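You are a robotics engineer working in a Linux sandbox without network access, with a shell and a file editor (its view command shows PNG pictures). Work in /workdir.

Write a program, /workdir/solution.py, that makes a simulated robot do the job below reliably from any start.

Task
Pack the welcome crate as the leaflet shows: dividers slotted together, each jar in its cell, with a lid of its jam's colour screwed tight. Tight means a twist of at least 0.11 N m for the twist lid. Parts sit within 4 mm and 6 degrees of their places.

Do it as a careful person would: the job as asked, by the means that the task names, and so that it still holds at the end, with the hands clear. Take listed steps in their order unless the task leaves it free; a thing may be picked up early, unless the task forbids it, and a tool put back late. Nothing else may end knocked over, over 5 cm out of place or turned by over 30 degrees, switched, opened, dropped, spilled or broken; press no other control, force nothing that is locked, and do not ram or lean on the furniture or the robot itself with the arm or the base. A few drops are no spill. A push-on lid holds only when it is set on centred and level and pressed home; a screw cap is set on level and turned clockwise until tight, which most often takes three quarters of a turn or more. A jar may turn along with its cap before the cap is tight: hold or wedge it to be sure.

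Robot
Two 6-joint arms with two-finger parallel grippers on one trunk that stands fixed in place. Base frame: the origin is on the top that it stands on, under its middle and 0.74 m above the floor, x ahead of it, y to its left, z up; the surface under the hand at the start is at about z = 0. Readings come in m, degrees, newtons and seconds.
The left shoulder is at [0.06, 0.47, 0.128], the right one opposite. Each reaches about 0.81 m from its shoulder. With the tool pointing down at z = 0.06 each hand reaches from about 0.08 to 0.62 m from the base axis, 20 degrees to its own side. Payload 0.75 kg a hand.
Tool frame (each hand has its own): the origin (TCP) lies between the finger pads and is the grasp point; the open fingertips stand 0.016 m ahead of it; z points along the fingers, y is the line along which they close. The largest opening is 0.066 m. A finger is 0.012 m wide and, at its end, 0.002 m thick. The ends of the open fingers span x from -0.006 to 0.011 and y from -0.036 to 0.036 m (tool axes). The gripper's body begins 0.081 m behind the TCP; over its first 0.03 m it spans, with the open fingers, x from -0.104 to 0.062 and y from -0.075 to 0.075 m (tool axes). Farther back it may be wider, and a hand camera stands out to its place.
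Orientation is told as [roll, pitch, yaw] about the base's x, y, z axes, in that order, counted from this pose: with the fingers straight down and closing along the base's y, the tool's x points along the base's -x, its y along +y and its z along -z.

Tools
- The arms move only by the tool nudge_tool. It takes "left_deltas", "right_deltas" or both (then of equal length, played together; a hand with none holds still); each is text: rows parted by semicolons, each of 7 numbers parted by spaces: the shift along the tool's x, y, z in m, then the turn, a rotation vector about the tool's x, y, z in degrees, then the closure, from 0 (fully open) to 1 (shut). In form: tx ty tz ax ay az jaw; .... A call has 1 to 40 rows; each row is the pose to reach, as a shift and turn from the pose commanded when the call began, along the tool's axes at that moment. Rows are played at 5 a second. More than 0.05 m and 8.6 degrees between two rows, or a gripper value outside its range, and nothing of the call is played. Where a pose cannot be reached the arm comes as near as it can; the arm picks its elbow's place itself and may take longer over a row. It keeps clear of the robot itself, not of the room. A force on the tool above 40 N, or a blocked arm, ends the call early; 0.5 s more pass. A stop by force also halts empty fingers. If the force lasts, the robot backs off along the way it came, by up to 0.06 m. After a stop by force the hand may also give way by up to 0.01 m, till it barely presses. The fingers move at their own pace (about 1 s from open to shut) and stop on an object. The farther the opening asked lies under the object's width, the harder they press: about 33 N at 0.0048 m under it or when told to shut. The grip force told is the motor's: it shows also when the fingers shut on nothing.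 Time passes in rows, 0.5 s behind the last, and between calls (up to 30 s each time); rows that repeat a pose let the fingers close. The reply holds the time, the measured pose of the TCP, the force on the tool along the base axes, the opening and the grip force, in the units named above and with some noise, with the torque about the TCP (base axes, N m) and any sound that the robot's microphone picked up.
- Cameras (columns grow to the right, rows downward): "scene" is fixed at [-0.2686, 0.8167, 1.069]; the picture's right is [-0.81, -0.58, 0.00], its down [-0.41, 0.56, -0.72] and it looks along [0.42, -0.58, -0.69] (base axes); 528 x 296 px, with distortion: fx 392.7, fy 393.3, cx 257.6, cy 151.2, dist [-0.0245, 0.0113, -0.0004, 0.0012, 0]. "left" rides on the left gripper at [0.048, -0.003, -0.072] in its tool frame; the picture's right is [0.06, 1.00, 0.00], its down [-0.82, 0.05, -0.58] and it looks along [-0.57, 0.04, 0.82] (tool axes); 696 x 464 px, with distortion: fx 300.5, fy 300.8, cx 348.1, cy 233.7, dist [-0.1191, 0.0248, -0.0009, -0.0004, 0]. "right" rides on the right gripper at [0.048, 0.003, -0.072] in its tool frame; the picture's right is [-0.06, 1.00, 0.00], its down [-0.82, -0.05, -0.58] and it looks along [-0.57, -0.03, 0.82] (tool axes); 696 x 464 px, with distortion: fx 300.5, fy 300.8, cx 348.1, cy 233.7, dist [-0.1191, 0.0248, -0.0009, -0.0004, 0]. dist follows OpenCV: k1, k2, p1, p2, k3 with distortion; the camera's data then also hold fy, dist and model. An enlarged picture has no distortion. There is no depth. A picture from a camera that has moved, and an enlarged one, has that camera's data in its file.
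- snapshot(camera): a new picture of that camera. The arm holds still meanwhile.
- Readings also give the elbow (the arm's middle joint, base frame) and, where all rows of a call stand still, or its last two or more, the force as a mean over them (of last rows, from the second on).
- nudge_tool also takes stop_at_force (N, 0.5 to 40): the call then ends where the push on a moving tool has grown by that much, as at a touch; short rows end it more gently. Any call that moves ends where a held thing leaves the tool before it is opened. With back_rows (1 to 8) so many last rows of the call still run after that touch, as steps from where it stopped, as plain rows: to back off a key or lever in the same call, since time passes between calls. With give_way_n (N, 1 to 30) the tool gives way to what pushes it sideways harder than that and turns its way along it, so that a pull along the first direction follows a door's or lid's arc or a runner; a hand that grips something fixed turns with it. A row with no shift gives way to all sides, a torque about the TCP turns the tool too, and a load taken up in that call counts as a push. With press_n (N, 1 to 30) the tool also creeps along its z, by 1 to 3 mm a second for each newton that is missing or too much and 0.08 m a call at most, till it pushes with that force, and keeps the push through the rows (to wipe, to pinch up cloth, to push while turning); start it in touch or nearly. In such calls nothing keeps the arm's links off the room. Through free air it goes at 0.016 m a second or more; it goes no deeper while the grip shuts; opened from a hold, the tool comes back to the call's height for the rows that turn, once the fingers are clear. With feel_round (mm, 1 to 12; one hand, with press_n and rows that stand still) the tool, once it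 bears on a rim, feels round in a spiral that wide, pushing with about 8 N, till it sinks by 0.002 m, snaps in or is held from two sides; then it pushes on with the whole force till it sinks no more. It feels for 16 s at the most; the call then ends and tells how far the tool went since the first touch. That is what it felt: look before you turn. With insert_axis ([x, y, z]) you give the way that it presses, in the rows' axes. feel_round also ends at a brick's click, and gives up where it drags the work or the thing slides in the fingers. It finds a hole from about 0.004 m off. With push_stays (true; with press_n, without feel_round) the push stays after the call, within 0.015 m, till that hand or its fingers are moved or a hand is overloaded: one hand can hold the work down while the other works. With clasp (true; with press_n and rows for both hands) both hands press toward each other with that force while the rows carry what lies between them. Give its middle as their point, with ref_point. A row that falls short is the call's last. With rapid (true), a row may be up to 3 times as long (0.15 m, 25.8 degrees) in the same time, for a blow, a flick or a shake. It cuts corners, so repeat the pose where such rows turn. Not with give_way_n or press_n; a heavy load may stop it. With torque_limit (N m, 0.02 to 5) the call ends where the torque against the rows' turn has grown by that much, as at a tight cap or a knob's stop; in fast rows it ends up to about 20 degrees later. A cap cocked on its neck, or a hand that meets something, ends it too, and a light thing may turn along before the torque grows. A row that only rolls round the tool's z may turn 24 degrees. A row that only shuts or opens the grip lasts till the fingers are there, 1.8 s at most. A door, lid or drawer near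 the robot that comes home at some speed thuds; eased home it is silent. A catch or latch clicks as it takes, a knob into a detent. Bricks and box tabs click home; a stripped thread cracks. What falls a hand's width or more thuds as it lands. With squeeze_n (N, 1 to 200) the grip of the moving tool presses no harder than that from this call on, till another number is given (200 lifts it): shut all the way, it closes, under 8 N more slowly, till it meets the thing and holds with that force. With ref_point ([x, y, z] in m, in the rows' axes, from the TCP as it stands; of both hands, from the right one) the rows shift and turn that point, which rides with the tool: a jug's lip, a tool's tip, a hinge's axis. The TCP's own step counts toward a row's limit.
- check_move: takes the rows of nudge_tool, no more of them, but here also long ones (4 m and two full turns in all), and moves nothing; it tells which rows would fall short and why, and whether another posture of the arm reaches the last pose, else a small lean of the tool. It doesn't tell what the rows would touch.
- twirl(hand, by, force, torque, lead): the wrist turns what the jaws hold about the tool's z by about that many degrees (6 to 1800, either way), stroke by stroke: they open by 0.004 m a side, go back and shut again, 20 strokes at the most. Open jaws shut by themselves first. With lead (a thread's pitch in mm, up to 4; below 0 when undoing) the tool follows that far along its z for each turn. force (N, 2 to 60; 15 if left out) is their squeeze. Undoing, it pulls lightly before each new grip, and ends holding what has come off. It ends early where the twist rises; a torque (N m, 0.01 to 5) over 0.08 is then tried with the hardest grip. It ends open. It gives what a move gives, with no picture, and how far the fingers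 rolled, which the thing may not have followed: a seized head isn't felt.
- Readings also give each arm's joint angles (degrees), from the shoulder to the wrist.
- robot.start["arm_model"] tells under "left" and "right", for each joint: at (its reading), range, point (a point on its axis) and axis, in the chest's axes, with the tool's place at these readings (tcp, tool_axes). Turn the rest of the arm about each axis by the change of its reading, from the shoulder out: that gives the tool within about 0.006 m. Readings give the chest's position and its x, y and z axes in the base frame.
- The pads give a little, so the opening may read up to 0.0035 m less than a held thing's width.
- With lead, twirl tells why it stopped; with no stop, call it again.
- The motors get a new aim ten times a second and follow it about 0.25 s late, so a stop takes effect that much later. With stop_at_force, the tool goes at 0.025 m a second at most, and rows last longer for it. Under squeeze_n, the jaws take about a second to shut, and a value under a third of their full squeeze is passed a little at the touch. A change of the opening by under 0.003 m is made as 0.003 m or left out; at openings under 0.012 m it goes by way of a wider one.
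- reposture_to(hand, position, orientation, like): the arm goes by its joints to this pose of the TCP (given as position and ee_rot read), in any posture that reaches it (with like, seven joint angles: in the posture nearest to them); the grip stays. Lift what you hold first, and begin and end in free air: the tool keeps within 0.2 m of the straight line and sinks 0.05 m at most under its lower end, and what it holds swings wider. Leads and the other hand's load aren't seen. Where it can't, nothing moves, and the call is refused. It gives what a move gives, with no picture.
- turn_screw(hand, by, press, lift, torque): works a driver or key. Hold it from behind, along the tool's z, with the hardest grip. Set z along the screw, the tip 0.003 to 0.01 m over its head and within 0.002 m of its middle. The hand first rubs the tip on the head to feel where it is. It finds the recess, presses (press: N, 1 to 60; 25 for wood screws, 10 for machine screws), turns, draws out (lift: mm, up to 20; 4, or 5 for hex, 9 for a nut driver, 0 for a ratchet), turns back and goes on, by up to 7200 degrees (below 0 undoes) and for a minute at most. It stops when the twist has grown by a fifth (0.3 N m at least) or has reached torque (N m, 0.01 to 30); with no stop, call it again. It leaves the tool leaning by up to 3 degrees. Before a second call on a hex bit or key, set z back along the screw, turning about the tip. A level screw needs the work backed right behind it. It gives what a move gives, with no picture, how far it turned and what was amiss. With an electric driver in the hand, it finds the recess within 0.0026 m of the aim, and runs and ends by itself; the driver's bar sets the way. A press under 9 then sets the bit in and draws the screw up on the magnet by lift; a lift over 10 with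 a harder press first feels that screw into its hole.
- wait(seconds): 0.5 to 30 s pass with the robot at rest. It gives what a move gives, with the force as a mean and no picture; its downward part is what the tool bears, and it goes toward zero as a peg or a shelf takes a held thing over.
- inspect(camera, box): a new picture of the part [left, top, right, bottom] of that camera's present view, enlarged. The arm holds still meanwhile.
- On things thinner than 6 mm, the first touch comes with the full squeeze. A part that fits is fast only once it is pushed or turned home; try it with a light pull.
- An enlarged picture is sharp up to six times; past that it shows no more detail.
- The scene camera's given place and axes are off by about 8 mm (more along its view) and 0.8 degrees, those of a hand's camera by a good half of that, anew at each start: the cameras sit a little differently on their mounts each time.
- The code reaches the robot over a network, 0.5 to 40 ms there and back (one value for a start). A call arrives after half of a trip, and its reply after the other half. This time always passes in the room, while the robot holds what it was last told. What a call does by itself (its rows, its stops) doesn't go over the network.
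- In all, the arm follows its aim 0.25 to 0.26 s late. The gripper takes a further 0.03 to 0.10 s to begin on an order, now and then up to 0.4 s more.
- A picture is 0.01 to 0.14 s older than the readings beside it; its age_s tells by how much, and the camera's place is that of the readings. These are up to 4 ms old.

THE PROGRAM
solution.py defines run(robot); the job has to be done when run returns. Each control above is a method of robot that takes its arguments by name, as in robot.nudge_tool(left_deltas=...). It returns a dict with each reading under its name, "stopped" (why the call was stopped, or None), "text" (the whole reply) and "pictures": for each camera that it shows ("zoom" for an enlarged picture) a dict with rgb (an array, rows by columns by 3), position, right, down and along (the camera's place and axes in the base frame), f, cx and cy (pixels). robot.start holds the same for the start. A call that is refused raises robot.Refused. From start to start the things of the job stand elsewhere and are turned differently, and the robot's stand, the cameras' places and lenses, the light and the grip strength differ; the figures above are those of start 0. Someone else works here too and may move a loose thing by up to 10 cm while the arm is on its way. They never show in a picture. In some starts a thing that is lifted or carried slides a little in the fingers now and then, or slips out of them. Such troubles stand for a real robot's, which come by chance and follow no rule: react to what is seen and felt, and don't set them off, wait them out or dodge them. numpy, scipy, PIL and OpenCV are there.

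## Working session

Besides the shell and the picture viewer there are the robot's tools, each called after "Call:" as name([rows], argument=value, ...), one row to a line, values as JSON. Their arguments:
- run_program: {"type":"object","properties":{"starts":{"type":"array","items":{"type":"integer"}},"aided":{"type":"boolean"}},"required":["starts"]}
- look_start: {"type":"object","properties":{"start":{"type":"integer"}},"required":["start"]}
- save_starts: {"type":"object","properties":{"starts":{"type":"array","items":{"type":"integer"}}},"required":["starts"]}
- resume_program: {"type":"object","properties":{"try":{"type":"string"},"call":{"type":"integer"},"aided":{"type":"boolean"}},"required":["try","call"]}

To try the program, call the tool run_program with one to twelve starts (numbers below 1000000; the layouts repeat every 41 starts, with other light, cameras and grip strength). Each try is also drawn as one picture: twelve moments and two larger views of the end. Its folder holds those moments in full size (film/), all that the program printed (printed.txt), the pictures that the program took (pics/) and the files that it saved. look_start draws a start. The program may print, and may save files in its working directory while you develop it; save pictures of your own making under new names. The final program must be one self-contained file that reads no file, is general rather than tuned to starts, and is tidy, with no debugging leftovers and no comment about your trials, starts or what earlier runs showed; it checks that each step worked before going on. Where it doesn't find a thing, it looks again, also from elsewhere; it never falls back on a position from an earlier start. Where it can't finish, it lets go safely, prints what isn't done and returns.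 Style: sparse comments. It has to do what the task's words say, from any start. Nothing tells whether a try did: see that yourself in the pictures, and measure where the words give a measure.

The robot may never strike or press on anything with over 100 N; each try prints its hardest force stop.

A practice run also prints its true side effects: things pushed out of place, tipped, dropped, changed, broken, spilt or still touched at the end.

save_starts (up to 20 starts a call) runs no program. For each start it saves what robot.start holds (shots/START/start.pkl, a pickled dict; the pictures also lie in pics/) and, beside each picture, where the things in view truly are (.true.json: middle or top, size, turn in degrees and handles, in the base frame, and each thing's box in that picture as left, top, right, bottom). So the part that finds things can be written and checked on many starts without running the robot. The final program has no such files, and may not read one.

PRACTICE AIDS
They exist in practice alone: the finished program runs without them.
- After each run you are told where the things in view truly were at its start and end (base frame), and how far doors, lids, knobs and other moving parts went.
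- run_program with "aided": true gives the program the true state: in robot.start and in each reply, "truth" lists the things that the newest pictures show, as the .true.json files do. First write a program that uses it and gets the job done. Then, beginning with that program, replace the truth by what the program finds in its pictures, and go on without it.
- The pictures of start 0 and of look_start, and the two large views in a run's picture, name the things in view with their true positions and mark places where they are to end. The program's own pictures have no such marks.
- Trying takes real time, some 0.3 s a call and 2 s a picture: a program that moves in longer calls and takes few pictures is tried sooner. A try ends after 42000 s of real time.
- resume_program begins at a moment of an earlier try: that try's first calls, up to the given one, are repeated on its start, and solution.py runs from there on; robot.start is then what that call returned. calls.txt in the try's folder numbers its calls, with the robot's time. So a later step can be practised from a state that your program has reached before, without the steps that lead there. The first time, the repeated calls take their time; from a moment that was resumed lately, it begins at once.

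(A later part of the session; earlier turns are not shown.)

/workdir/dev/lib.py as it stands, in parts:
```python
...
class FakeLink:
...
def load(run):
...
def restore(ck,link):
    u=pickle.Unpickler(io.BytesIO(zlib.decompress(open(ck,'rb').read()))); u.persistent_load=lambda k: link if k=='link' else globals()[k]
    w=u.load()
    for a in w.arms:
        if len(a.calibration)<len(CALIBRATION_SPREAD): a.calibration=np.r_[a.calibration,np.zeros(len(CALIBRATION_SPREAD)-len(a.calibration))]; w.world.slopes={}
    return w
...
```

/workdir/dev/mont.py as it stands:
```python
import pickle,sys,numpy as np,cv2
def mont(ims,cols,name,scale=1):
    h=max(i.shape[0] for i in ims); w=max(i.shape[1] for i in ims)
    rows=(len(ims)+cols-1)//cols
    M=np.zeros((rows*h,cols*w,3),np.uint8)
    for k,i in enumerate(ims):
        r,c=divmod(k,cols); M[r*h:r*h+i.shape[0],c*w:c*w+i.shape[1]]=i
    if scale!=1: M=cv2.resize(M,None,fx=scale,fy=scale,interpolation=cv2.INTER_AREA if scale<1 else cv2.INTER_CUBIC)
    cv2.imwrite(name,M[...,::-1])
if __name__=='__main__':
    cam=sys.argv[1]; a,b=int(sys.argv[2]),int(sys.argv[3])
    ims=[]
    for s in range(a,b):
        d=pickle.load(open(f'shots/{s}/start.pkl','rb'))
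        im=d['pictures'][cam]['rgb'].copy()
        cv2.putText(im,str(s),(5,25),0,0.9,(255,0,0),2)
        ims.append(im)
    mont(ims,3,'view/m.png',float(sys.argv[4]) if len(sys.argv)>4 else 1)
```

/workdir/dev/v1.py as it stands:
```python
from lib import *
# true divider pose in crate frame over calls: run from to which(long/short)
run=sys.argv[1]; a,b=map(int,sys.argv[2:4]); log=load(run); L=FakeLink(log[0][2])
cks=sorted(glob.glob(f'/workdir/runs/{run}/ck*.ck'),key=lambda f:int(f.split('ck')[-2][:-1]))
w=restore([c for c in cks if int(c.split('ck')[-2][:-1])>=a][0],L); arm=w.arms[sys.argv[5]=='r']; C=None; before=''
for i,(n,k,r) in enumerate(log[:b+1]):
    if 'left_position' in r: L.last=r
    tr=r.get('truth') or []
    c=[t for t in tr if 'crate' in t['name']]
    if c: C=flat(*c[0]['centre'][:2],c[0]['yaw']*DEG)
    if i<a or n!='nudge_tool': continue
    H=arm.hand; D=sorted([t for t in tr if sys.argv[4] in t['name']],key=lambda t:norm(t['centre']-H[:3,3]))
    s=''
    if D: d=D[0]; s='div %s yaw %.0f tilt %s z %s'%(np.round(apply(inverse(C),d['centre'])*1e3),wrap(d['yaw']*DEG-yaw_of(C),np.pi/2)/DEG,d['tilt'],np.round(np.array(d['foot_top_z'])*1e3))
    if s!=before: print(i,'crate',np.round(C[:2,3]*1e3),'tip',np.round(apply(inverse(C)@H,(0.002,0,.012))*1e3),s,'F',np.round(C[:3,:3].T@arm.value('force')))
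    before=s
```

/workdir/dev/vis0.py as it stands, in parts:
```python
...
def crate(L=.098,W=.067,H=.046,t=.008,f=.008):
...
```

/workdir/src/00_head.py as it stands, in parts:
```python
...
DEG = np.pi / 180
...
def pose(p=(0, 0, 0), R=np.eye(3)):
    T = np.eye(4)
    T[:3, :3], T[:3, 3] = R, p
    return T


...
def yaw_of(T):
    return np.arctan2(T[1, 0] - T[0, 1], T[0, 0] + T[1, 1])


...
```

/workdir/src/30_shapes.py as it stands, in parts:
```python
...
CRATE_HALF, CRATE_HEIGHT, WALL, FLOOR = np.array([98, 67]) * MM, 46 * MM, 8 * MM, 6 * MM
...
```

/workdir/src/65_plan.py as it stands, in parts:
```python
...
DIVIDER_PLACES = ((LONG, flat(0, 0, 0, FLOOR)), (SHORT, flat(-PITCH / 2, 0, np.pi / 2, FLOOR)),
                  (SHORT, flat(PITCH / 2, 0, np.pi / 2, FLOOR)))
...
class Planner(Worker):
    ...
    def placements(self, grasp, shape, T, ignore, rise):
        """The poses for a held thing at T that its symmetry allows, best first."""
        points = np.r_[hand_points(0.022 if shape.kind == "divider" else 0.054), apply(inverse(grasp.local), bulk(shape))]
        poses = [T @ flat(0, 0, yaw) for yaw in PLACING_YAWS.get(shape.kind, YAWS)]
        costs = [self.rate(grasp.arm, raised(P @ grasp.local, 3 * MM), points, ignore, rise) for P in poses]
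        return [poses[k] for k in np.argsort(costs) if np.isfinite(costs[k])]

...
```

```bash
cd /workdir && sed -n 318,385p runs/039_start519/notes.txt | cut -c1-210; sed -n 1400,1415p runs/039_start519/notes.txt | cut -c1-210
```

```text
[675]   tighten 268 twist 0.163 0.29 [-0.09 -1.04  0.4 ] Fz 25.6 12 TRUE lid [ 0.  0. 30.] t0 jar y-112 rel 275
[676]   tighten 276 twist 0.129 0.24 [ 0.01 -1.14  0.4 ] Fz 23.5 12 TRUE lid [ 0.  0. 30.] t0 jar y-112 rel 280
[677]   tighten 284 twist 0.175 0.3 [-0.18 -1.44  0.21] Fz 29.2 14 TRUE lid [ 0.  0. 30.] t0 jar y-113 rel 282
[678]   tighten 292 twist 0.189 0.3 [-0.08 -1.85  0.3 ] Fz 26.8 14 TRUE lid [ 0.  0. 30.] t0 jar y-114 rel 283
[679]   tighten 300 twist 0.130 0.26 [-0.17 -2.14  0.32] Fz 25.4 14 TRUE lid [ 0.  0. 30.] t0 jar y-114 rel 283
[680] ===== checking the last part t 896.8
[683] measure crate 0.98 0.58 [ 0.38 -0.06 -0.05] 0.09277094163089644 doubt [0.07 0.11 0.05]
[683] lid covers 1.0
[683] done TRUE der(0,0,25 y0) der(31,-0,25 y0) der(-31,0,25 y0) jar(63,29,39) jar(61,-33,39) jar(0,-32,39) jar(1,31,39) jar(-65,-31,39) jar(-62,32,39) lid(62,-33,69) lid(63,29,69) lid(0,-32,69) lid(1,31,69)
[683] ===== marmalade lid t 901.9
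[687] measure lid 1.00 1.00 [-0.15 -0.16  0.5 ] -1.4974832027302212e-17 doubt [0.1  0.1  3.98]
[691] measure lid 1.00 1.00 [ 0.01 -0.25  0.38] 8.305838602838448e-18 doubt [0.08 0.08 3.98]
[692]   lower [-1.57 -1.51  1.02] Fz 4.9
[693]   lower [-1.38 -1.66  1.  ] Fz 5.9
[694]   lower [-1.66 -1.33  1.27] Fz 6.1
[700] grab lid right 0 [ 0.14 -0.79 -0.23] width 47.9
[704] in hand 0.97 0.79 [-0.1   0.13  0.3 ] [-0.3  -0.41 -0.  ] w 47.9 TRUE [-0.2  6.5  0.5] tilt 0
[708] in hand 0.97 0.79 [ 0.05 -0.07 -0.1 ] [ 0.23 -0.76  0.  ] w 47.9 TRUE [-4.5 -6.4 -0.3] tilt 1
[708] jar in cell 1.00 1.00 [ 0.67 -0.86 -0.04] [0.44 0.55 0.96]
[711]   lower [-0.91 -0.92  0.98] Fz 2.3
[712]   lower [-0.22  0.16 -1.22] Fz 5.1
[713]   lower [-0.41 -0.55  0.59] Fz 3.0
[714] lid on [ 0.62 -0.68  0.16] TRUE lid [ 0.  0. 33.] t0 jar y134 rel 288
[715]   run 42 twist 0.074 0.08 [-1.63 -1.48  0.19] Fz -0.9 TRUE lid [ 1.  0. 33.] t0 jar y96 rel 292
[716]   run 84 twist 0.070 0.07 [-1.97 -0.19 -0.09] Fz 11.2 TRUE lid [ 0.  0. 33.] t0 jar y57 rel 294
[717]   run 126 twist 0.097 0.07 [-2.07 -1.2  -0.02] Fz 7.8 TRUE lid [ 0.  0. 33.] t0 jar y22 rel 301
[718]   run 168 twist 0.099 0.08 [-1.52 -0.78 -0.24] Fz 6.5 TRUE lid [ 0.  0. 33.] t0 jar y3 rel 324
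[719]   run 210 twist 0.089 0.07 [-1.62 -0.83 -0.9 ] Fz 10.4 TRUE lid [ 0.  0. 32.] t0 jar y3 rel 6
[720]   run 252 twist 0.086 0.07 [-1.55 -0.77 -1.28] Fz 8.4 TRUE lid [ 0.  0. 32.] t0 jar y2 rel 47
[723] ===== tightening the lid t 954.6
[732] top [ 0.14 -0.83  1.83] Fz 7.8 w 36.8
[733]   tighten 260 twist -0.018 0.05 [ 0.34 -1.24  1.82] Fz 20.4 12 TRUE lid [ 0.  0. 32.] t0 jar y2 rel 56
[734]   tighten 268 twist -0.028 0.03 [ 0.34 -1.34  1.72] Fz 11.4 12 TRUE lid [ 0.  0. 32.] t0 jar y2 rel 64
[735]   tighten 276 twist -0.032 0.04 [ 0.44 -1.55  1.71] Fz 13.0 12 TRUE lid [ 0.  0. 32.] t0 jar y2 rel 72
[736]   tighten 284 twist -0.017 0.09 [ 0.15 -1.74  1.64] Fz 20.1 12 TRUE lid [ 0.  0. 32.] t0 jar y2 rel 80
[737]   tighten 292 twist -0.022 0.08 [ 0.05 -1.94  1.54] Fz 17.7 12 TRUE lid [ 0.  0. 31.] t0 jar y2 rel 88
[738]   tighten 300 twist -0.013 0.06 [-0.15 -2.14  1.44] Fz 20.2 12 TRUE lid [ 0.  0. 31.] t0 jar y2 rel 96
[739]   tighten 308 twist 0.023 0.08 [-0.25 -2.35  1.41] Fz 11.7 12 TRUE lid [ 0.  0. 31.] t0 jar y2 rel 103
[740]   tighten 316 twist -0.002 0.08 [-0.45 -2.45  1.31] Fz 8.5 12 TRUE lid [ 0.  0. 31.] t0 jar y2 rel 112
[741]   tighten 324 twist 0.011 0.11 [-0.65 -2.45  1.21] Fz 17.3 12 TRUE lid [ 1.  0. 31.] t0 jar y1 rel 119
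[742]   tighten 332 twist -0.013 0.06 [-0.85 -2.14  1.04] Fz 13.1 12 TRUE lid [ 0.  0. 31.] t0 jar y1 rel 126
[743]   tighten 340 twist -0.015 0.03 [-1.05 -2.14  0.91] Fz 13.4 12 TRUE lid [ 0.  1. 31.] t0 jar y1 rel 134
[744]   tighten 348 twist -0.044 0.04 [-1.05 -2.04  0.91] Fz 7.8 12 TRUE lid [ 0.  0. 31.] t0 jar y1 rel 143
[745]   tighten 356 twist -0.020 0.08 [-1.35 -1.73  0.92] Fz 12.4 12 TRUE lid [ 0.  0. 31.] t0 jar y1 rel 151
[746]   tighten 364 twist 0.004 0.04 [-1.36 -1.85  0.66] Fz 18.7 12 TRUE lid [ 0.  0. 31.] t0 jar y1 rel 158
[747]   tighten 372 twist -0.020 0.08 [-1.95 -1.63  0.71] Fz 8.1 12 TRUE lid [ 0.  0. 31.] t0 jar y1 rel 166
[748]   tighten 380 twist -0.012 0.06 [-2.05 -1.23  0.69] Fz 8.0 12 TRUE lid [ 0.  0. 31.] t0 jar y1 rel 174
[749]   tighten 388 twist 0.015 0.08 [-2.65 -0.82  0.38] Fz 17.1 12 TRUE lid [ 0.  0. 30.] t0 jar y0 rel 179
[750]   tighten 396 twist 0.033 0.16 [-3.15 -0.42  0.67] Fz 12.9 12 TRUE lid [ 0.  0. 30.] t0 jar y0 rel 183
[751]   tighten 404 twist 0.077 0.22 [-3.54 -0.01  0.59] Fz 19.1 12 TRUE lid [ 0.  0. 30.] t0 jar y-1 rel 183
[752]   tighten 412 twist 0.038 0.12 [-3.54 -0.01  0.59] Fz 15.4 12 TRUE lid [ 0.  0. 30.] t0 jar y-1 rel 184
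[753]   tighten 420 twist 0.039 0.1 [-3.54 -0.11  0.68] Fz 6.9 12 TRUE lid [ 0.  0. 30.] t0 jar y-2 rel 183
[754]   tighten 428 twist 0.092 0.18 [-3.54 -0.21  0.58] Fz 19.9 12 TRUE lid [ 0.  0. 30.] t0 jar y-2 rel 184
[755]   tighten 436 twist 0.053 0.15 [-3.75  0.59  0.55] Fz 16.6 12 TRUE lid [ 0.  0. 30.] t0 jar y-3 rel 184
[756]   tighten 444 twist 0.039 0.14 [-3.65  0.59  0.55] Fz 14.9 12 TRUE lid [ 0.  0. 30.] t0 jar y-3 rel 184
[757]   tighten 452 twist 0.036 0.14 [-3.45  0.79  0.47] Fz 12.0 12 TRUE lid [ 0.  0. 30.] t0 jar y-4 rel 184
[767] top [ 0.24 -0.74  0.23] Fz 20.3 w 37.0
[768]   tighten 460 twist 0.103 0.15 [ 0.64 -2.06  0.41] Fz 18.5 12 TRUE lid [ 0.  0. 30.] t0 jar y-4 rel 184
[769]   tighten 468 twist 0.046 0.13 [ 0.45 -2.96  0.25] Fz 7.8 12 TRUE lid [ 0.  0. 30.] t0 jar y-4 rel 185
[770]   tighten 476 twist 0.051 0.16 [ 0.45 -2.96  0.34] Fz 14.6 12 TRUE lid [ 0.  0. 30.] t0 jar y-5 rel 184
[771]   tighten 484 twist 0.026 0.11 [ 0.45 -2.96  0.33] Fz 15.4 12 TRUE lid [ 0.  0. 30.] t0 jar y-5 rel 185
[772]   tighten 492 twist 0.067 0.16 [ 0.35 -2.86  0.34] Fz 14.6 12 TRUE lid [ 0.  1. 30.] t0 jar y-6 rel 184
[773]   tighten 500 twist 0.021 0.09 [-0.44 -3.26  0.62] Fz 7.4 12 TRUE lid [ 0.  0. 30.] t0 jar y-6 rel 184
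[774]   tighten 508 twist 0.054 0.16 [-0.75 -3.06  0.6 ] Fz 17.4 12 TRUE lid [ 0.  0. 30.] t0 jar y-6 rel 185
[775]   tighten 516 twist 0.017 0.11 [-0.95 -2.55  0.62] Fz 7.7 12 TRUE lid [ 0.  0. 30.] t0 jar y-7 rel 184
[776]   tighten 524 twist 0.083 0.19 [-1.45 -2.34  0.7 ] Fz 15.7 12 TRUE lid [ 0.  0. 30.] t0 jar y-8 rel 184
[777]   tighten 532 twist 0.045 0.11 [-2.15 -1.94  0.7 ] Fz 14.9 12 TRUE lid [ 0.  0. 30.] t0 jar y-8 rel 185
[778]   tighten 540 twist 0.023 0.12 [-3.04 -1.53  0.78] Fz 7.7 12 TRUE lid [ 0.  0. 30.] t0 jar y-9 rel 185
[2063] top [-0.35 -1.04  0.32] Fz 16.5 w 37.0
[2064]   tighten 1060 twist 0.046 0.14 [-0.65 -1.84  0.14] Fz 17.0 16 TRUE lid [ 0.  0. 30.] t0 jar y-127 rel 194
[2065]   tighten 1068 twist 0.047 0.13 [-0.55 -2.03  0.17] Fz 16.9 16 TRUE lid [ 0.  0. 30.] t0 jar y-128 rel 193
[2066]   tighten 1076 twist 0.073 0.17 [-0.65 -2.53  0.37] Fz 20.4 16 TRUE lid [ 0.  0. 30.] t0 jar y-128 rel 194
[2067]   tighten 1084 twist 0.092 0.17 [-0.85 -2.53  0.26] Fz 24.7 16 TRUE lid [ 0.  0. 30.] t0 jar y-129 rel 194
[2068]   tighten 1092 twist 0.082 0.21 [-0.95 -2.53  0.26] Fz 26.8 16 TRUE lid [ 0.  1. 30.] t0 jar y-130 rel 194
[2069]   tighten 1100 twist 0.030 0.13 [-1.54 -3.14  0.34] Fz 15.2 16 TRUE lid [ 0.  0. 30.] t0 jar y-131 rel 194
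[2070]   tighten 1108 twist 0.073 0.14 [-1.64 -3.03  0.35] Fz 19.0 16 TRUE lid [ 0.  0. 30.] t0 jar y-132 rel 194
[2071]   tighten 1116 twist 0.053 0.17 [-1.84 -2.83  0.05] Fz 16.4 16 TRUE lid [ 0.  0. 30.] t0 jar y-133 rel 194
[2072]   tighten 1124 twist 0.080 0.19 [-2.24 -2.43  0.04] Fz 21.9 16 TRUE lid [ 0.  0. 30.] t0 jar y-134 rel 194
[2073]   tighten 1132 twist -0.051 0.04 [-1.83 -2.32 -0.21] Fz 24.1 16 TRUE lid [ 0.  0. 30.] t0 jar y-135 rel 193
[2074]   tighten 1140 twist 0.011 0.1 [ 0.35 -2.32 -0.06] Fz 22.8 16 TRUE lid [ 0. -1. 30.] t1 jar y-135 rel 194
[2075]   tighten 1148 twist 0.075 0.15 [ 2.44 -3.35  0.13] Fz 16.1 16 TRUE lid [ 0. -1. 31.] t1 jar y-136 rel 194
[2076]   tighten 1156 twist 0.078 0.17 [ 4.24 -3.66  0.27] Fz 25.3 16 TRUE lid [ 0.  0. 31.] t1 jar y-136 rel 194
[2077]   tighten 1164 twist 0.095 0.2 [ 5.34 -4.57  0.29] Fz 24.2 16 TRUE lid [-1. -1. 31.] t2 jar y-137 rel 194
[2078]   tighten 1172 twist 0.048 0.13 [ 6.83 -5.69  0.5 ] Fz 19.4 16 TRUE lid [-1. -1. 30.] t2 jar y-138 rel 193
```

```bash
cd /workdir && grep -E "  run |grab lid" runs/039_start519/notes.txt | awk '{ if ($2=="grab") printf "\n%s: ", $4; else printf "%s ", $5}'; echo; cat src/10_arm.py | sed -n 95,303p
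```

```text
right: 0.116 0.095 0.134 0.065 0.082 0.130 
right: 0.125 0.117 0.116 0.100 0.126 0.145 
right: 0.081 0.086 0.086 0.111 0.082 0.141 
right: 0.081 0.093 0.077 0.144 0.120 0.146 
right: 0.074 0.070 0.097 0.099 0.089 0.086 
left: 0.088 0.075 0.092 0.109 0.095 0.132 
right: 
left: 
right: 
        error[1:3] += calibration[SAG] * [0.55 * upper + 0.45 * fore - 0.7, fore - 0.9]
        return error

    def footing(self, calibration):
        """The move from where the base is said to be to where it is."""
        foot, R = self.shoulder * [1, 1, 0], turn([*calibration[TILT], 0])
        return pose(foot - R @ foot + calibration[BASE], R)

    def hand_at(self, q, calibration=None):
        c = self.calibration if calibration is None else calibration
        return self.footing(c) @ self.forward(q + self.joint_error(q, c))

    def camera_on_hand(self, calibration=None):
        return nudged(self.mount, (self.calibration if calibration is None else calibration)[MOUNT])

    def camera_at(self, q, calibration=None):
        return self.hand_at(q, calibration) @ self.camera_on_hand(calibration)

    def camera_slope(self, q):
        """How the camera's pose at q follows each entry of the calibration."""
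        camera = self.camera_at(q)
        return np.array([difference(self.camera_at(q, self.calibration + d), camera) / 1e-6
                         for d in np.eye(len(self.calibration)) * 1e-6]).T

    def joints_for(self, T):
        q = self.backward(inverse(self.footing(self.calibration)) @ T)
        return q - self.joint_error(q, self.calibration)

    def margin(self, T):
        """The least angle that any joint has left at T; negative when out of reach."""
        q = self.joints_for(T)
        return min((q - JOINT_LOW).min(), (JOINT_HIGH - q).min())

    def slack(self, wrists):
        return STRETCH - norm(wrists - self.shoulder)

    def within_reach(self, T, spare=2 * MM):
        """T, drawn toward the shoulder as far as it takes to reach it."""
        inward = -rz(self.heading(T[:3, 3]))[:, 0]
        for step in np.arange(0, 0.25, 0.003):
            if self.slack(backed(T, HAND)[:3, 3] + inward * step) > spare:
                return shifted(T, inward * step)
        return T

    def rising(self, T, height):
        return [self.within_reach(P) for P in line(T, raised(T, max(height, 0)), 0.02)]

    def heading(self, point):
        return np.arctan2(point[1] - self.shoulder[1], point[0] - self.shoulder[0])

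    def value(self, key):
        return self.link.last[f"{self.name}_{key}"]

    def reading(self):
        R = Rotation.from_euler("xyz", self.value("ee_rot"), degrees=True).as_matrix()
        return pose(self.value("position"), R @ DOWN)

    @property
    def q(self):
        return self.backward(self.reading())

    @property
    def hand(self):
        return self.hand_at(self.q)

    @property
    def width(self):
        return self.value("grip_width")

    def yield_under(self, q, force):
        """How far the joints' aims must lead for the hand to push with this force."""
        return self.jacobian(q)[:3].T @ force / STIFFNESS

    def aim_for(self, q, step, force=None):
        """The aim that brings the joints to q against friction, after the given step."""
        reach = norm((self.forward(q)[:3, 3] - self.shoulder)[:2])
        rising = np.array([-.15, .15, -.15, -.25, -.25, -.2]) * DEG
        falling = np.array([.17, .3 + 4.8 * reach, .8, .25, .25, .25]) * DEG
        aim = q - (rising + falling) / 2 + (falling - rising) / 2 * np.tanh(step / STILL / 2)
        force = EZ * self.load + (0 if force is None else force)
        return aim + self.yield_under(q, force) if force.any() else aim

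    def resync(self):
        """Go by the joints to about the present pose, which makes the commanded pose known."""
        q = self.joints_for(self.within_reach(self.hand, 0.025))
        aim = self.forward(self.aim_for(q, q - self.q))
        like = np.insert(self.backward(aim) / DEG * [self.side, 1, 1, self.side, 1, self.side], 2, 0)
        angles = Rotation.from_matrix(aim[:3, :3] @ DOWN).as_euler("xyz", degrees=True)
        self.link.call("reposture_to", hand=self.name, position=aim[:3, 3].tolist(),
                       orientation=angles.tolist(), like=like.tolist())
        self.aim, self.adrift = aim, False

    def rows(self, poses):
        steps = [inverse(self.aim) @ T for T in poses]
        rows = [[*S[:3, 3], *turn_vector(S[:3, :3]) / DEG, self.jaw] for S in steps]
        return {f"{self.name}_deltas": ";".join(" ".join(f"{x:.6f}" for x in row) for row in rows)}

    def may_follow(self, poses):
        """Whether the robot would let the hand go this way."""
        poses = [self.forward(self.joints_for(T)) for T in poses[::-1 - len(poses) // 40][::-1]]
        return "would fall short" not in self.link.call("check_move", **self.rows(poses))["text"]

    def play(self, aims, **options):
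        """Send the joints through these aims, a row for each. False if that was cut short."""
        poses, before = [], self.backward(self.aim)
        for aim in aims:
            step = difference(self.forward(aim), self.forward(before))
            count = int(max(norm(step[:3]) / 0.044, norm(step[3:]) / (7.8 * DEG))) + 1
            poses += [self.forward(before + (aim - before) * k / count) for k in range(1, count + 1)]
            before = aim
        for first in range(0, len(poses), 40):
            part = poses[first:first + 40]
            reply = self.link.call("nudge_tool", **self.rows(part), **options)
            cut_short = bool(reply["stopped"]) or "hand out of reach" in reply["text"]
            if cut_short:
                note("CUT", [l for l in reply["text"].split("\n") if "stopped" in l or "of reach" in l], self.hand[:3, 3] * 1e3)  #D
            self.aim = self.forward(self.aim_for(self.q, np.zeros(6))) if cut_short else part[-1]
            self.adrift |= cut_short
            if self.width < self.held_width * 0.6:
                self.empty()
                raise Slipped("it slipped out of the fingers")
            if cut_short:
                return False
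        return True

    def follow(self, poses, force=None, **options):
        aims, before = [], self.q
        for T in poses:
            q = self.joints_for(T)
            aims.append(self.aim_for(q, q - before, force))
            before = q
        return self.play(aims, **options)

    def press(self, poses, force):
        """Follow the poses while bearing down with this force, turning clockwise if at all."""
        aims = []
        for q in map(self.joints_for, poses):
            step = np.linalg.solve(self.jacobian(q), [0, 0, -2 * MM, 0, 0, -DEG])
            aims.append(self.aim_for(q, step, -EZ * force))
        return self.play(aims)

    def twist(self):
        """The clockwise torque of the wrist, from its reading and from how far it trails."""
        lag = self.backward(self.aim)[5] - self.q[5]
        return (self.value("ft_torque")[2] + lag * STIFFNESS[5]) / 2

    def arc(self, start, goal):
        """Poses from start to goal, swinging round the shoulder."""
        def polar(T):
            heading = self.heading(T[:3, 3])
            yaw, swing = yaw_and_swing(T[:3, :3])
            roll = self.joints_for(T)[5]
            return np.r_[heading, norm((T[:3, 3] - self.shoulder)[:2]), T[2, 3],
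                         wrap(yaw - heading + roll) - roll, swing]
        a, b = polar(start), polar(goal)
        d = np.abs(b - a)
        count = int(max(np.hypot(d[0] * max(a[1], b[1]), norm(d[1:3])) / 0.03,
                        (abs(b[0] + b[3] - a[0] - a[3]) + norm(d[4:])) / (7 * DEG),
                        d[3] / (10 * DEG))) + 1
        poses = []
        for t in np.arange(1, count + 3) / (count + 2):
            v = a + (b - a) * (0.6 * t + 0.2 * (1 - np.cos(np.pi * t)))
            place = self.shoulder * [1, 1, 0] + rz(v[0]) @ [v[1], 0, v[2]]
            poses.append(pose(place, rz(v[0] + v[3]) @ turn(v[4:]) @ DOWN))
        return poses

    def settle(self, goal, across=0.6 * MM, upright=1.0 * MM, tries=6):
        """Correct until the hand is at goal; a joint that stays short gets more lead."""
        target, lead, before = self.joints_for(goal), np.zeros(6), np.zeros(6)
        for _ in range(tries):
            error, step = difference(goal, self.hand), target - self.q
            if norm(error[:2]) < across and abs(error[2]) < upright and norm(error[3:]) < 0.5 * DEG:
                break
            lead, before = np.where(step * before > 0, np.clip(lead + step, -DEG, DEG), 0), step
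            if not self.play([self.aim_for(target, step) + lead] * 2):
                break
        return difference(goal, self.hand)[:3]

    def grip(self, opening, **options):
        """Open or shut the fingers, the hand resting where it is."""
        self.jaw = float(np.clip(1 - opening / OPEN, 0, 1))
        self.play([self.aim_for(self.q, np.zeros(6))] * 5, **options)
        for _ in range(4):
            before = self.width
            self.link.call("wait", seconds=0.5)
            if abs(self.width - before) < 0.3 * MM:
                break


class Link:
    """The robot, with its latest readings kept."""

    def __init__(self, robot):
        self.robot, self.start, self.last = robot, robot.start, robot.start

    def call(self, name, **arguments):
        try:
            reply = getattr(self.robot, name)(**arguments)
        except self.robot.Refused as refusal:
            raise Trouble(f"{name} was refused: {refusal}") from None
        if "left_position" in reply:
            self.last = reply
        return reply


def camera_pose(picture):
    axes = np.array([picture["right"], picture["down"], picture["along"]], float).T
    u, _, v = np.linalg.svd(axes)
    return pose(picture["position"], u @ v)
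```

```bash
cd /workdir && cat dev/s2.py
```

```text
import sys,glob,re,numpy as np
A=[]
for d in sorted(sum((glob.glob(f'/workdir/runs/{r}*') for r in sys.argv[1:]),[])):
    lids=[]
    for l in open(d+'/notes.txt'):
        m=re.search(r'jar y(-?\d+) rel (\d+)',l)
        if 'lid on' in l: lids.append([int(m.group(2)) if m else 0,[]])
        if '  tighten' in l and m:
            t=float(re.search(r'twist (\S+)',l).group(1)); fz,f=re.search(r'Fz (\S+) (\S+)',l).groups()
            lids[-1][1].append((t,(int(m.group(2))-lids[-1][0])%360,int(m.group(1)),float(fz),int(f)))
    for r0,S in lids:
        if not S: continue
        A.append(S[-1][1])
        if S[-1][1]<268: print(d[-11:],' '.join('%.2f/%d/j%d/F%.0f,%d'%s for s in S[-5:]))
print(np.unique(A,return_counts=True))
```

```bash
cd /workdir && awk -F'[][]' '$2>=196' runs/039_start554/notes.txt | grep -v "  lower\|  rub" | head -50 | cut -c1-170; cat dev/trace.py | head -80
```

```text
[200] grab divider right 0 [0.91 0.55 0.25] width 5.0
[205] measure crate 1.00 0.27 [ 0.11 -0.03  0.01] -0.004924158668610285 doubt [1.8  7.8  0.12]
[208] measure crate 1.00 0.61 [ 0.05 -0.01  0.1 ] -0.026424189314441585 doubt [0.08 0.07 0.05]
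[214] TROUBLE short divider the divider did not go home
[214] ===== short divider t 358.0
[218] measure crate 1.00 0.07 [ 0.72 -0.17  0.02] -0.013261059748844535 doubt [2.29 7.8  0.75]
[222] measure crate 1.00 0.61 [ 0.17 -0.42 -0.02] -0.04611864375845023 doubt [0.08 0.07 0.05]
[228] rests 10.942328869821674
[232] measure crate 1.00 0.30 [ 2.1  -0.38 -0.09] -1.8909884559731747 doubt [1.54 7.85 0.12]
[235] measure crate 1.00 0.62 [2.69 3.26 0.19] -1.9260304403591106 doubt [0.08 0.07 0.04]
[255] TROUBLE short divider the divider did not go home
[255] ===== short divider t 418.9
[260] measure crate 1.00 0.09 [ 1.35 -0.26  0.03] -1.8439180413185032 doubt [2.03 7.86 0.56]
[263] measure crate 1.00 0.58 [ 1.56  2.09 -0.11] -2.085072817533212 doubt [0.08 0.15 0.06]
[270] rests 1.6008685517980916
[275] measure crate 1.00 0.29 [ 0.41 -0.08  0.02] 0.059400753898123035 doubt [1.51 7.86 0.12]
[278] measure crate 1.00 0.61 [-0.14 -0.04 -0.15] 0.03123714875706592 doubt [0.08 0.07 0.04]
[293] TROUBLE short divider the divider did not go home
[293] ===== short divider t 464.7
[298] measure crate 0.88 0.10 [ 1.16 -0.26  0.02] 1.4885459931321436 doubt [2.14 7.82 0.57]
[302] measure crate 1.00 0.61 [2.97 7.31 0.16] 1.5049542127107085 doubt [0.08 0.14 0.06]
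[310] rests -2.9382958182568726
[315] measure crate 1.00 0.30 [-0.39  0.11 -0.06] 0.0466021442689222 doubt [1.72 7.81 0.12]
[318] measure crate 1.00 0.61 [-0.31 -0.56 -0.18] -0.009332202940723523 doubt [0.08 0.07 0.04]
[339] TROUBLE short divider the divider did not go home
[339] ===== short divider t 529.8
[340] TROUBLE short divider the right arm cannot get the divider to its place
[340] ===== short divider t 529.8
[341] TROUBLE short divider the right arm cannot get the divider to its place
[341] ===== short divider t 529.8
[342] TROUBLE short divider the right arm cannot get the divider to its place
[342] ===== short divider t 529.8
[343] TROUBLE short divider the right arm cannot get the divider to its place
[343] ===== short divider t 529.8
[344] TROUBLE short divider the right arm cannot get the divider to its place
[344] ===== short divider t 529.8
[345] TROUBLE short divider the right arm cannot get the divider to its place
[354] Traceback (most recent call last):
    self.go(arm, pose(T[:3, 3], rz(yaw_of(T @ pose(R=DOWN))) @ self.swing(arm) @ DOWN))
    if arm.follow(self.route(arm, goal)) and norm(difference(goal, arm.hand)[:3]) < 0.012:
    needed = min(0.025, self.gap([first, last], points) - 2 * MM)
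    return self.room.gaps(np.concatenate([apply(T, points) for T in poses]), ignore).min()
    and norm(np.clip(t.place[:2], low, high) - t.place[:2]) < t.shape.size + 0.08]
import pickle, time, traceback
_inner = run
class _Traced:
    def __init__(s, robot):
        s._r = robot; s.Refused = robot.Refused; s.start = robot.start; s.log = [('start', {}, s._strip(robot.start))]
    def _strip(s, r):
        r = dict(r); r['pictures'] = {c: {k: v for k, v in p.items() if k != 'rgb'} for c, p in r.get('pictures', {}).items()}
        return r
    def __getattr__(s, name):
        def f(**k):
            try: r = getattr(s._r, name)(**k)
            except s.Refused as e:
                s.log.append((name, k, {'refused': str(e)})); raise
            s.log.append((name, k, s._strip(r))); return r
        return f
_T = None; _F = None
def note(*a):
    np.set_printoptions(precision=2, suppress=True, linewidth=200)
    print('[%d]' % (len(_T.log) - 1), *a, file=_F, flush=True)
def truth(name=''):
    for _, _, r in _T.log[::-1]:
        if r.get('truth') is not None: return [t for t in r['truth'] if name in t['name']]
    return []
def true_hold(w, view):
    h = w.hold; P = view.hand @ inverse(h.local); c = apply(P, EZ * h.shape.high[2] / 2)
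    T = sorted(truth(h.shape.kind), key=lambda t: norm(t['centre'] - c))
    if not T: return ''
    return 'TRUE %s tilt %s' % (np.round(view.hand[:3, :3].T @ (T[0]['centre'] - c) * 1e3, 1), T[0]['tilt'])
def true_cell(w, cell):
    c = apply(w.crate.pose, (*cell, 0)); T = [t for t in truth() if norm((t['centre'] - c)[:2]) < .02 and t['centre'][2] > .03]
    j = [t for t in T if 'jar' in t['name']]; l = [t for t in T if 'lid' in t['name']]
    if not (j and l): return ''
    return 'TRUE lid %s t%s jar y%.0f rel %.0f' % (np.round(np.subtract(l[0]['centre'], j[0]['centre']) * 1e3), l[0]['tilt'], j[0]['yaw'], (j[0]['yaw'] - l[0]['yaw']) % 360)
def true_crate():
    c = truth('crate')
    if not c: return ''
    c = c[0]; C = flat(*c['centre'][:2], c['yaw'] * DEG); o = 'TRUE'
    for t in truth():
        if t is not c and norm(np.subtract(t['centre'], c['centre'])[:2]) < .1:
            p = apply(inverse(C), t['centre']) * 1e3; d = 'divider' in t['name']
            o += ' %s(%.0f,%.0f,%.0f%s%s)' % (t['name'][-3:], *p, ' y%.0f' % (wrap((t['yaw'] - c['yaw']) * DEG, np.pi / 2) / DEG) if d else '', ' t%s' % t['tilt'] if t['tilt'] else '')
    return o
import io, base64, zlib
class _P(pickle.Pickler):
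    def persistent_id(s, o):
        if isinstance(o, Link): return 'link'
        if isinstance(o, type) and globals().get(o.__name__) is o: return o.__name__
def checkpoint(w):
    f = io.BytesIO(); _P(f, 2).dump(w); open('ck%d.ck' % (len(_T.log) - 1), 'wb').write(zlib.compress(f.getvalue()))
def restore(robot):
    link = Link(robot); u = pickle.Unpickler(io.BytesIO(zlib.decompress(base64.b64decode(_CK))))
    u.persistent_load = lambda k: link if k == 'link' else globals()[k]
    return u.load()
def run(robot):
    global _T, _F
    _T = _Traced(robot); _F = open('notes.txt', 'w')
    try: _inner(_T)
    except Exception:
        note(traceback.format_exc()); raise
    finally:
        pickle.dump(_T.log, open('log.pkl', 'wb')); _F.close()
```

```bash
cd /workdir/dev && cat > w1.py <<'E'
from lib import *
log=load('039_start554'); L=FakeLink(log[0][2]); L.last=[r for n,a,r in log[:340] if 'left_position' in r][-1]
w=restore('../runs/039_start554/ck339.ck',L)
print(w.crate.place,yaw_of(w.crate.pose)/DEG,w.staged_at[:2,3],len(w.contents.dividers),w.hold.point,w.hold.lean)
place=DIVIDER_PLACES[len(w.contents.dividers)][1]
print(len(w.placements(w.hold,w.hold.shape,w.crate.pose@place,[w.crate],0.07)))
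for side in (1,-1):
    rim = pose(np.r_[side * place[:2, 1] * (CRATE_HALF - WALL / 2), CRATE_HEIGHT], place[:3, :3])
    print(side,rim[:3,3],[ (P@w.hold.local)[:3,3] for P in w.placements(w.hold,w.hold.shape,w.crate.pose@rim,[w.crate],0.03)])
print(log[340][0],log[340][2]['text'][:400])
E
python w1.py; python v1.py 039_start554 200 340 short r 2>&1 | cut -c1-150 | head -40
```

```text
[ 0.23 -0.05  0.  ] -12.37854485772383 [ 0.24 -0.04] 2 [0.02 0.   0.02] 0
2
1 [-0.09  0.    0.05] [array([ 0.15, -0.01,  0.09])]
-1 [ 0.09 -0.    0.05] [array([ 0.33, -0.05,  0.09]), array([ 0.32, -0.1 ,  0.09])]
check_move right hand would fall short: row 36 (row 36: joint 6 at its end (1 is at the shoulder); short by 0.015 m and 182.0 degrees; another posture of the arm reaches the last pose)
201 crate [240. -45.] tip [ 280. -236.   77.] div [ 272. -225.   54.] yaw 39 tilt 32 z [  8. 101.] F [ 2.  0. -8.]
202 crate [240. -45.] tip [ 30.  23. 100.] div [32.  5. 77.] yaw 0 tilt 31 z [ 31. 124.] F [1. 1. 5.]
206 crate [240. -45.] tip [ -1. -25. 184.] div [  0. -42. 162.] yaw 0 tilt 31 z [115. 208.] F [ 3. 13.  4.]
209 crate [240. -45.] tip [29. 21. 99.] div [31.  4. 77.] yaw 0 tilt 31 z [ 30. 123.] F [1. 2. 5.]
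210 crate [240. -45.] tip [28. 24. 84.] div [30.  9. 60.] yaw 0 tilt 37 z [ 10. 110.] F [ 3. 20. -0.]
211 crate [240. -45.] tip [29. 25. 83.] div [31. 10. 59.] yaw 0 tilt 37 z [  8. 109.] F [ -1. -14.  -1.]
212 crate [240. -45.] tip [30. 26. 74.] div [31.  8. 52.] yaw 0 tilt 28 z [ 8. 96.] F [ 1.  3. 12.]
214 crate [240. -45.] tip [ 29.  27. 102.] div [31.  8. 81.] yaw 0 tilt 28 z [ 37. 125.] F [ 1.  2. -8.]
216 crate [240. -45.] tip [-95.  24. 101.] div [-93.   2.  83.] yaw 0 tilt 20 z [ 45. 120.] F [-1.  2.  8.]
219 crate [240. -45.] tip [ -4. -27. 186.] div [ -2. -49. 167.] yaw 0 tilt 19 z [130. 205.] F [-0.  2. -2.]
223 crate [240. -45.] tip [-94.  23. 101.] div [-93.   1.  82.] yaw 0 tilt 19 z [ 45. 119.] F [-0.  5.  8.]
224 crate [237. -48.] tip [-92.  30.  90.] div [-91.   7.  75.] yaw -2 tilt 10 z [ 46. 103.] F [1. 4. 8.]
225 crate [237. -48.] tip [-92.  31.  82.] div [-91.   6.  69.] yaw -2 tilt 4 z [46. 92.] F [-1.  4.  8.]
226 crate [237. -48.] tip [-92.  30.  76.] div [-91.   4.  65.] yaw -2 tilt 0 z [46. 84.] F [-0.  8. 16.]
229 crate [237. -48.] tip [-92.  31. 105.] div [-92.   5.  94.] yaw -2 tilt 0 z [ 75. 114.] F [-0.  2. -8.]
230 crate [237. -48.] tip [ 32. -18. 109.] div [35.  6. 99.] yaw -2 tilt 0 z [ 79. 118.] F [0. 2. 5.]
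233 crate [237. -48.] tip [  0. -23. 183.] div [  1. -49. 173.] yaw -2 tilt 0 z [154. 192.] F [ 2.  4. -4.]
236 crate [237. -48.] tip [ 31. -19. 109.] div [33.  5. 98.] yaw -2 tilt 1 z [ 79. 118.] F [1. 2. 6.]
237 crate [237. -48.] tip [ 29. -21.  90.] div [30.  4. 81.] yaw 0 tilt 6 z [ 57. 106.] F [ 3. 16. -1.]
238 crate [237. -48.] tip [ 29. -21.  89.] div [31.  4. 81.] yaw 0 tilt 6 z [ 57. 106.] F [-3. -8. -2.]
239 crate [237. -48.] tip [ 30. -20.  90.] div [32.  5. 83.] yaw 0 tilt 6 z [ 58. 108.] F [ -4. -12.  -1.]
240 crate [237. -48.] tip [ 30. -22.  88.] div [31.  3. 81.] yaw 0 tilt 6 z [ 56. 105.] F [-0.  3.  2.]
241 crate [237. -48.] tip [ 30. -20.  90.] div [32.  5. 82.] yaw 0 tilt 6 z [ 58. 107.] F [ -3. -12.  -2.]
242 crate [237. -48.] tip [ 28. -20.  87.] div [30.  5. 80.] yaw 0 tilt 6 z [ 55. 104.] F [-1. -4.  2.]
243 crate [237. -48.] tip [ 30. -21.  89.] div [32.  4. 81.] yaw 0 tilt 6 z [ 56. 106.] F [ 3. 16. -1.]
244 crate [237. -48.] tip [ 29. -21.  75.] div [31.  4. 67.] yaw 0 tilt 6 z [42. 92.] F [1. 2. 6.]
245 crate [237. -48.] tip [ 29. -27.  74.] div [30. -2. 67.] yaw 0 tilt 6 z [42. 91.] F [ 2. 16. -2.]
246 crate [237. -48.] tip [ 30. -25.  73.] div [32. -1. 65.] yaw 0 tilt 3 z [42. 87.] F [ -2. -13.  -1.]
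247 crate [237. -48.] tip [ 31. -24.  73.] div [33.  0. 63.] yaw 0 tilt 1 z [43. 82.] F [ -3. -15.   2.]
248 crate [238. -47.] tip [ 28. -25.  62.] div [30. -1. 54.] yaw 0 tilt 5 z [30. 79.] F [0. 2. 6.]
249 crate [238. -47.] tip [ 28. -26.  59.] div [30. -0. 51.] yaw 0 tilt 5 z [26. 75.] F [-1.  3. 16.]
250 crate [238. -46.] tip [ 29. -26.  59.] div [31. -1. 51.] yaw 0 tilt 5 z [26. 75.] F [ -5. -16.   8.]
251 crate [239. -46.] tip [ 28. -25.  59.] div [30. -0. 50.] yaw 0 tilt 5 z [26. 75.] F [-2. -1.  2.]
252 crate [238. -46.] tip [ 29. -25.  58.] div [31. -0. 50.] yaw 0 tilt 5 z [26. 74.] F [ 5. 13. 10.]
254 crate [238. -47.] tip [ 29. -25.  57.] div [31. -0. 49.] yaw 0 tilt 5 z [25. 72.] F [ -3. -11.   1.]
255 crate [238. -47.] tip [ 28. -26. 110.] div [ 29.  -2. 102.] yaw 0 tilt 5 z [ 78. 126.] F [-0.  1. -9.]
257 crate [238. -47.] tip [-93.  28. 110.] div [-92.   1. 102.] yaw -2 tilt 5 z [ 77. 126.] F [-0.  2.  5.]
261 crate [238. -47.] tip [ -3. -22. 184.] div [ -2. -49. 176.] yaw -2 tilt 6 z [151. 201.] F [-0.  9.  1.]
264 crate [238. -47.] tip [-92.  28. 110.] div [-92.   1. 101.] yaw -3 tilt 5 z [ 77. 126.] F [-0.  2.  5.]
265 crate [238. -47.] tip [-96.  23.  96.] div [-94.  -4.  88.] yaw 0 tilt 5 z [ 64. 112.] F [-0. 20.  1.]
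```

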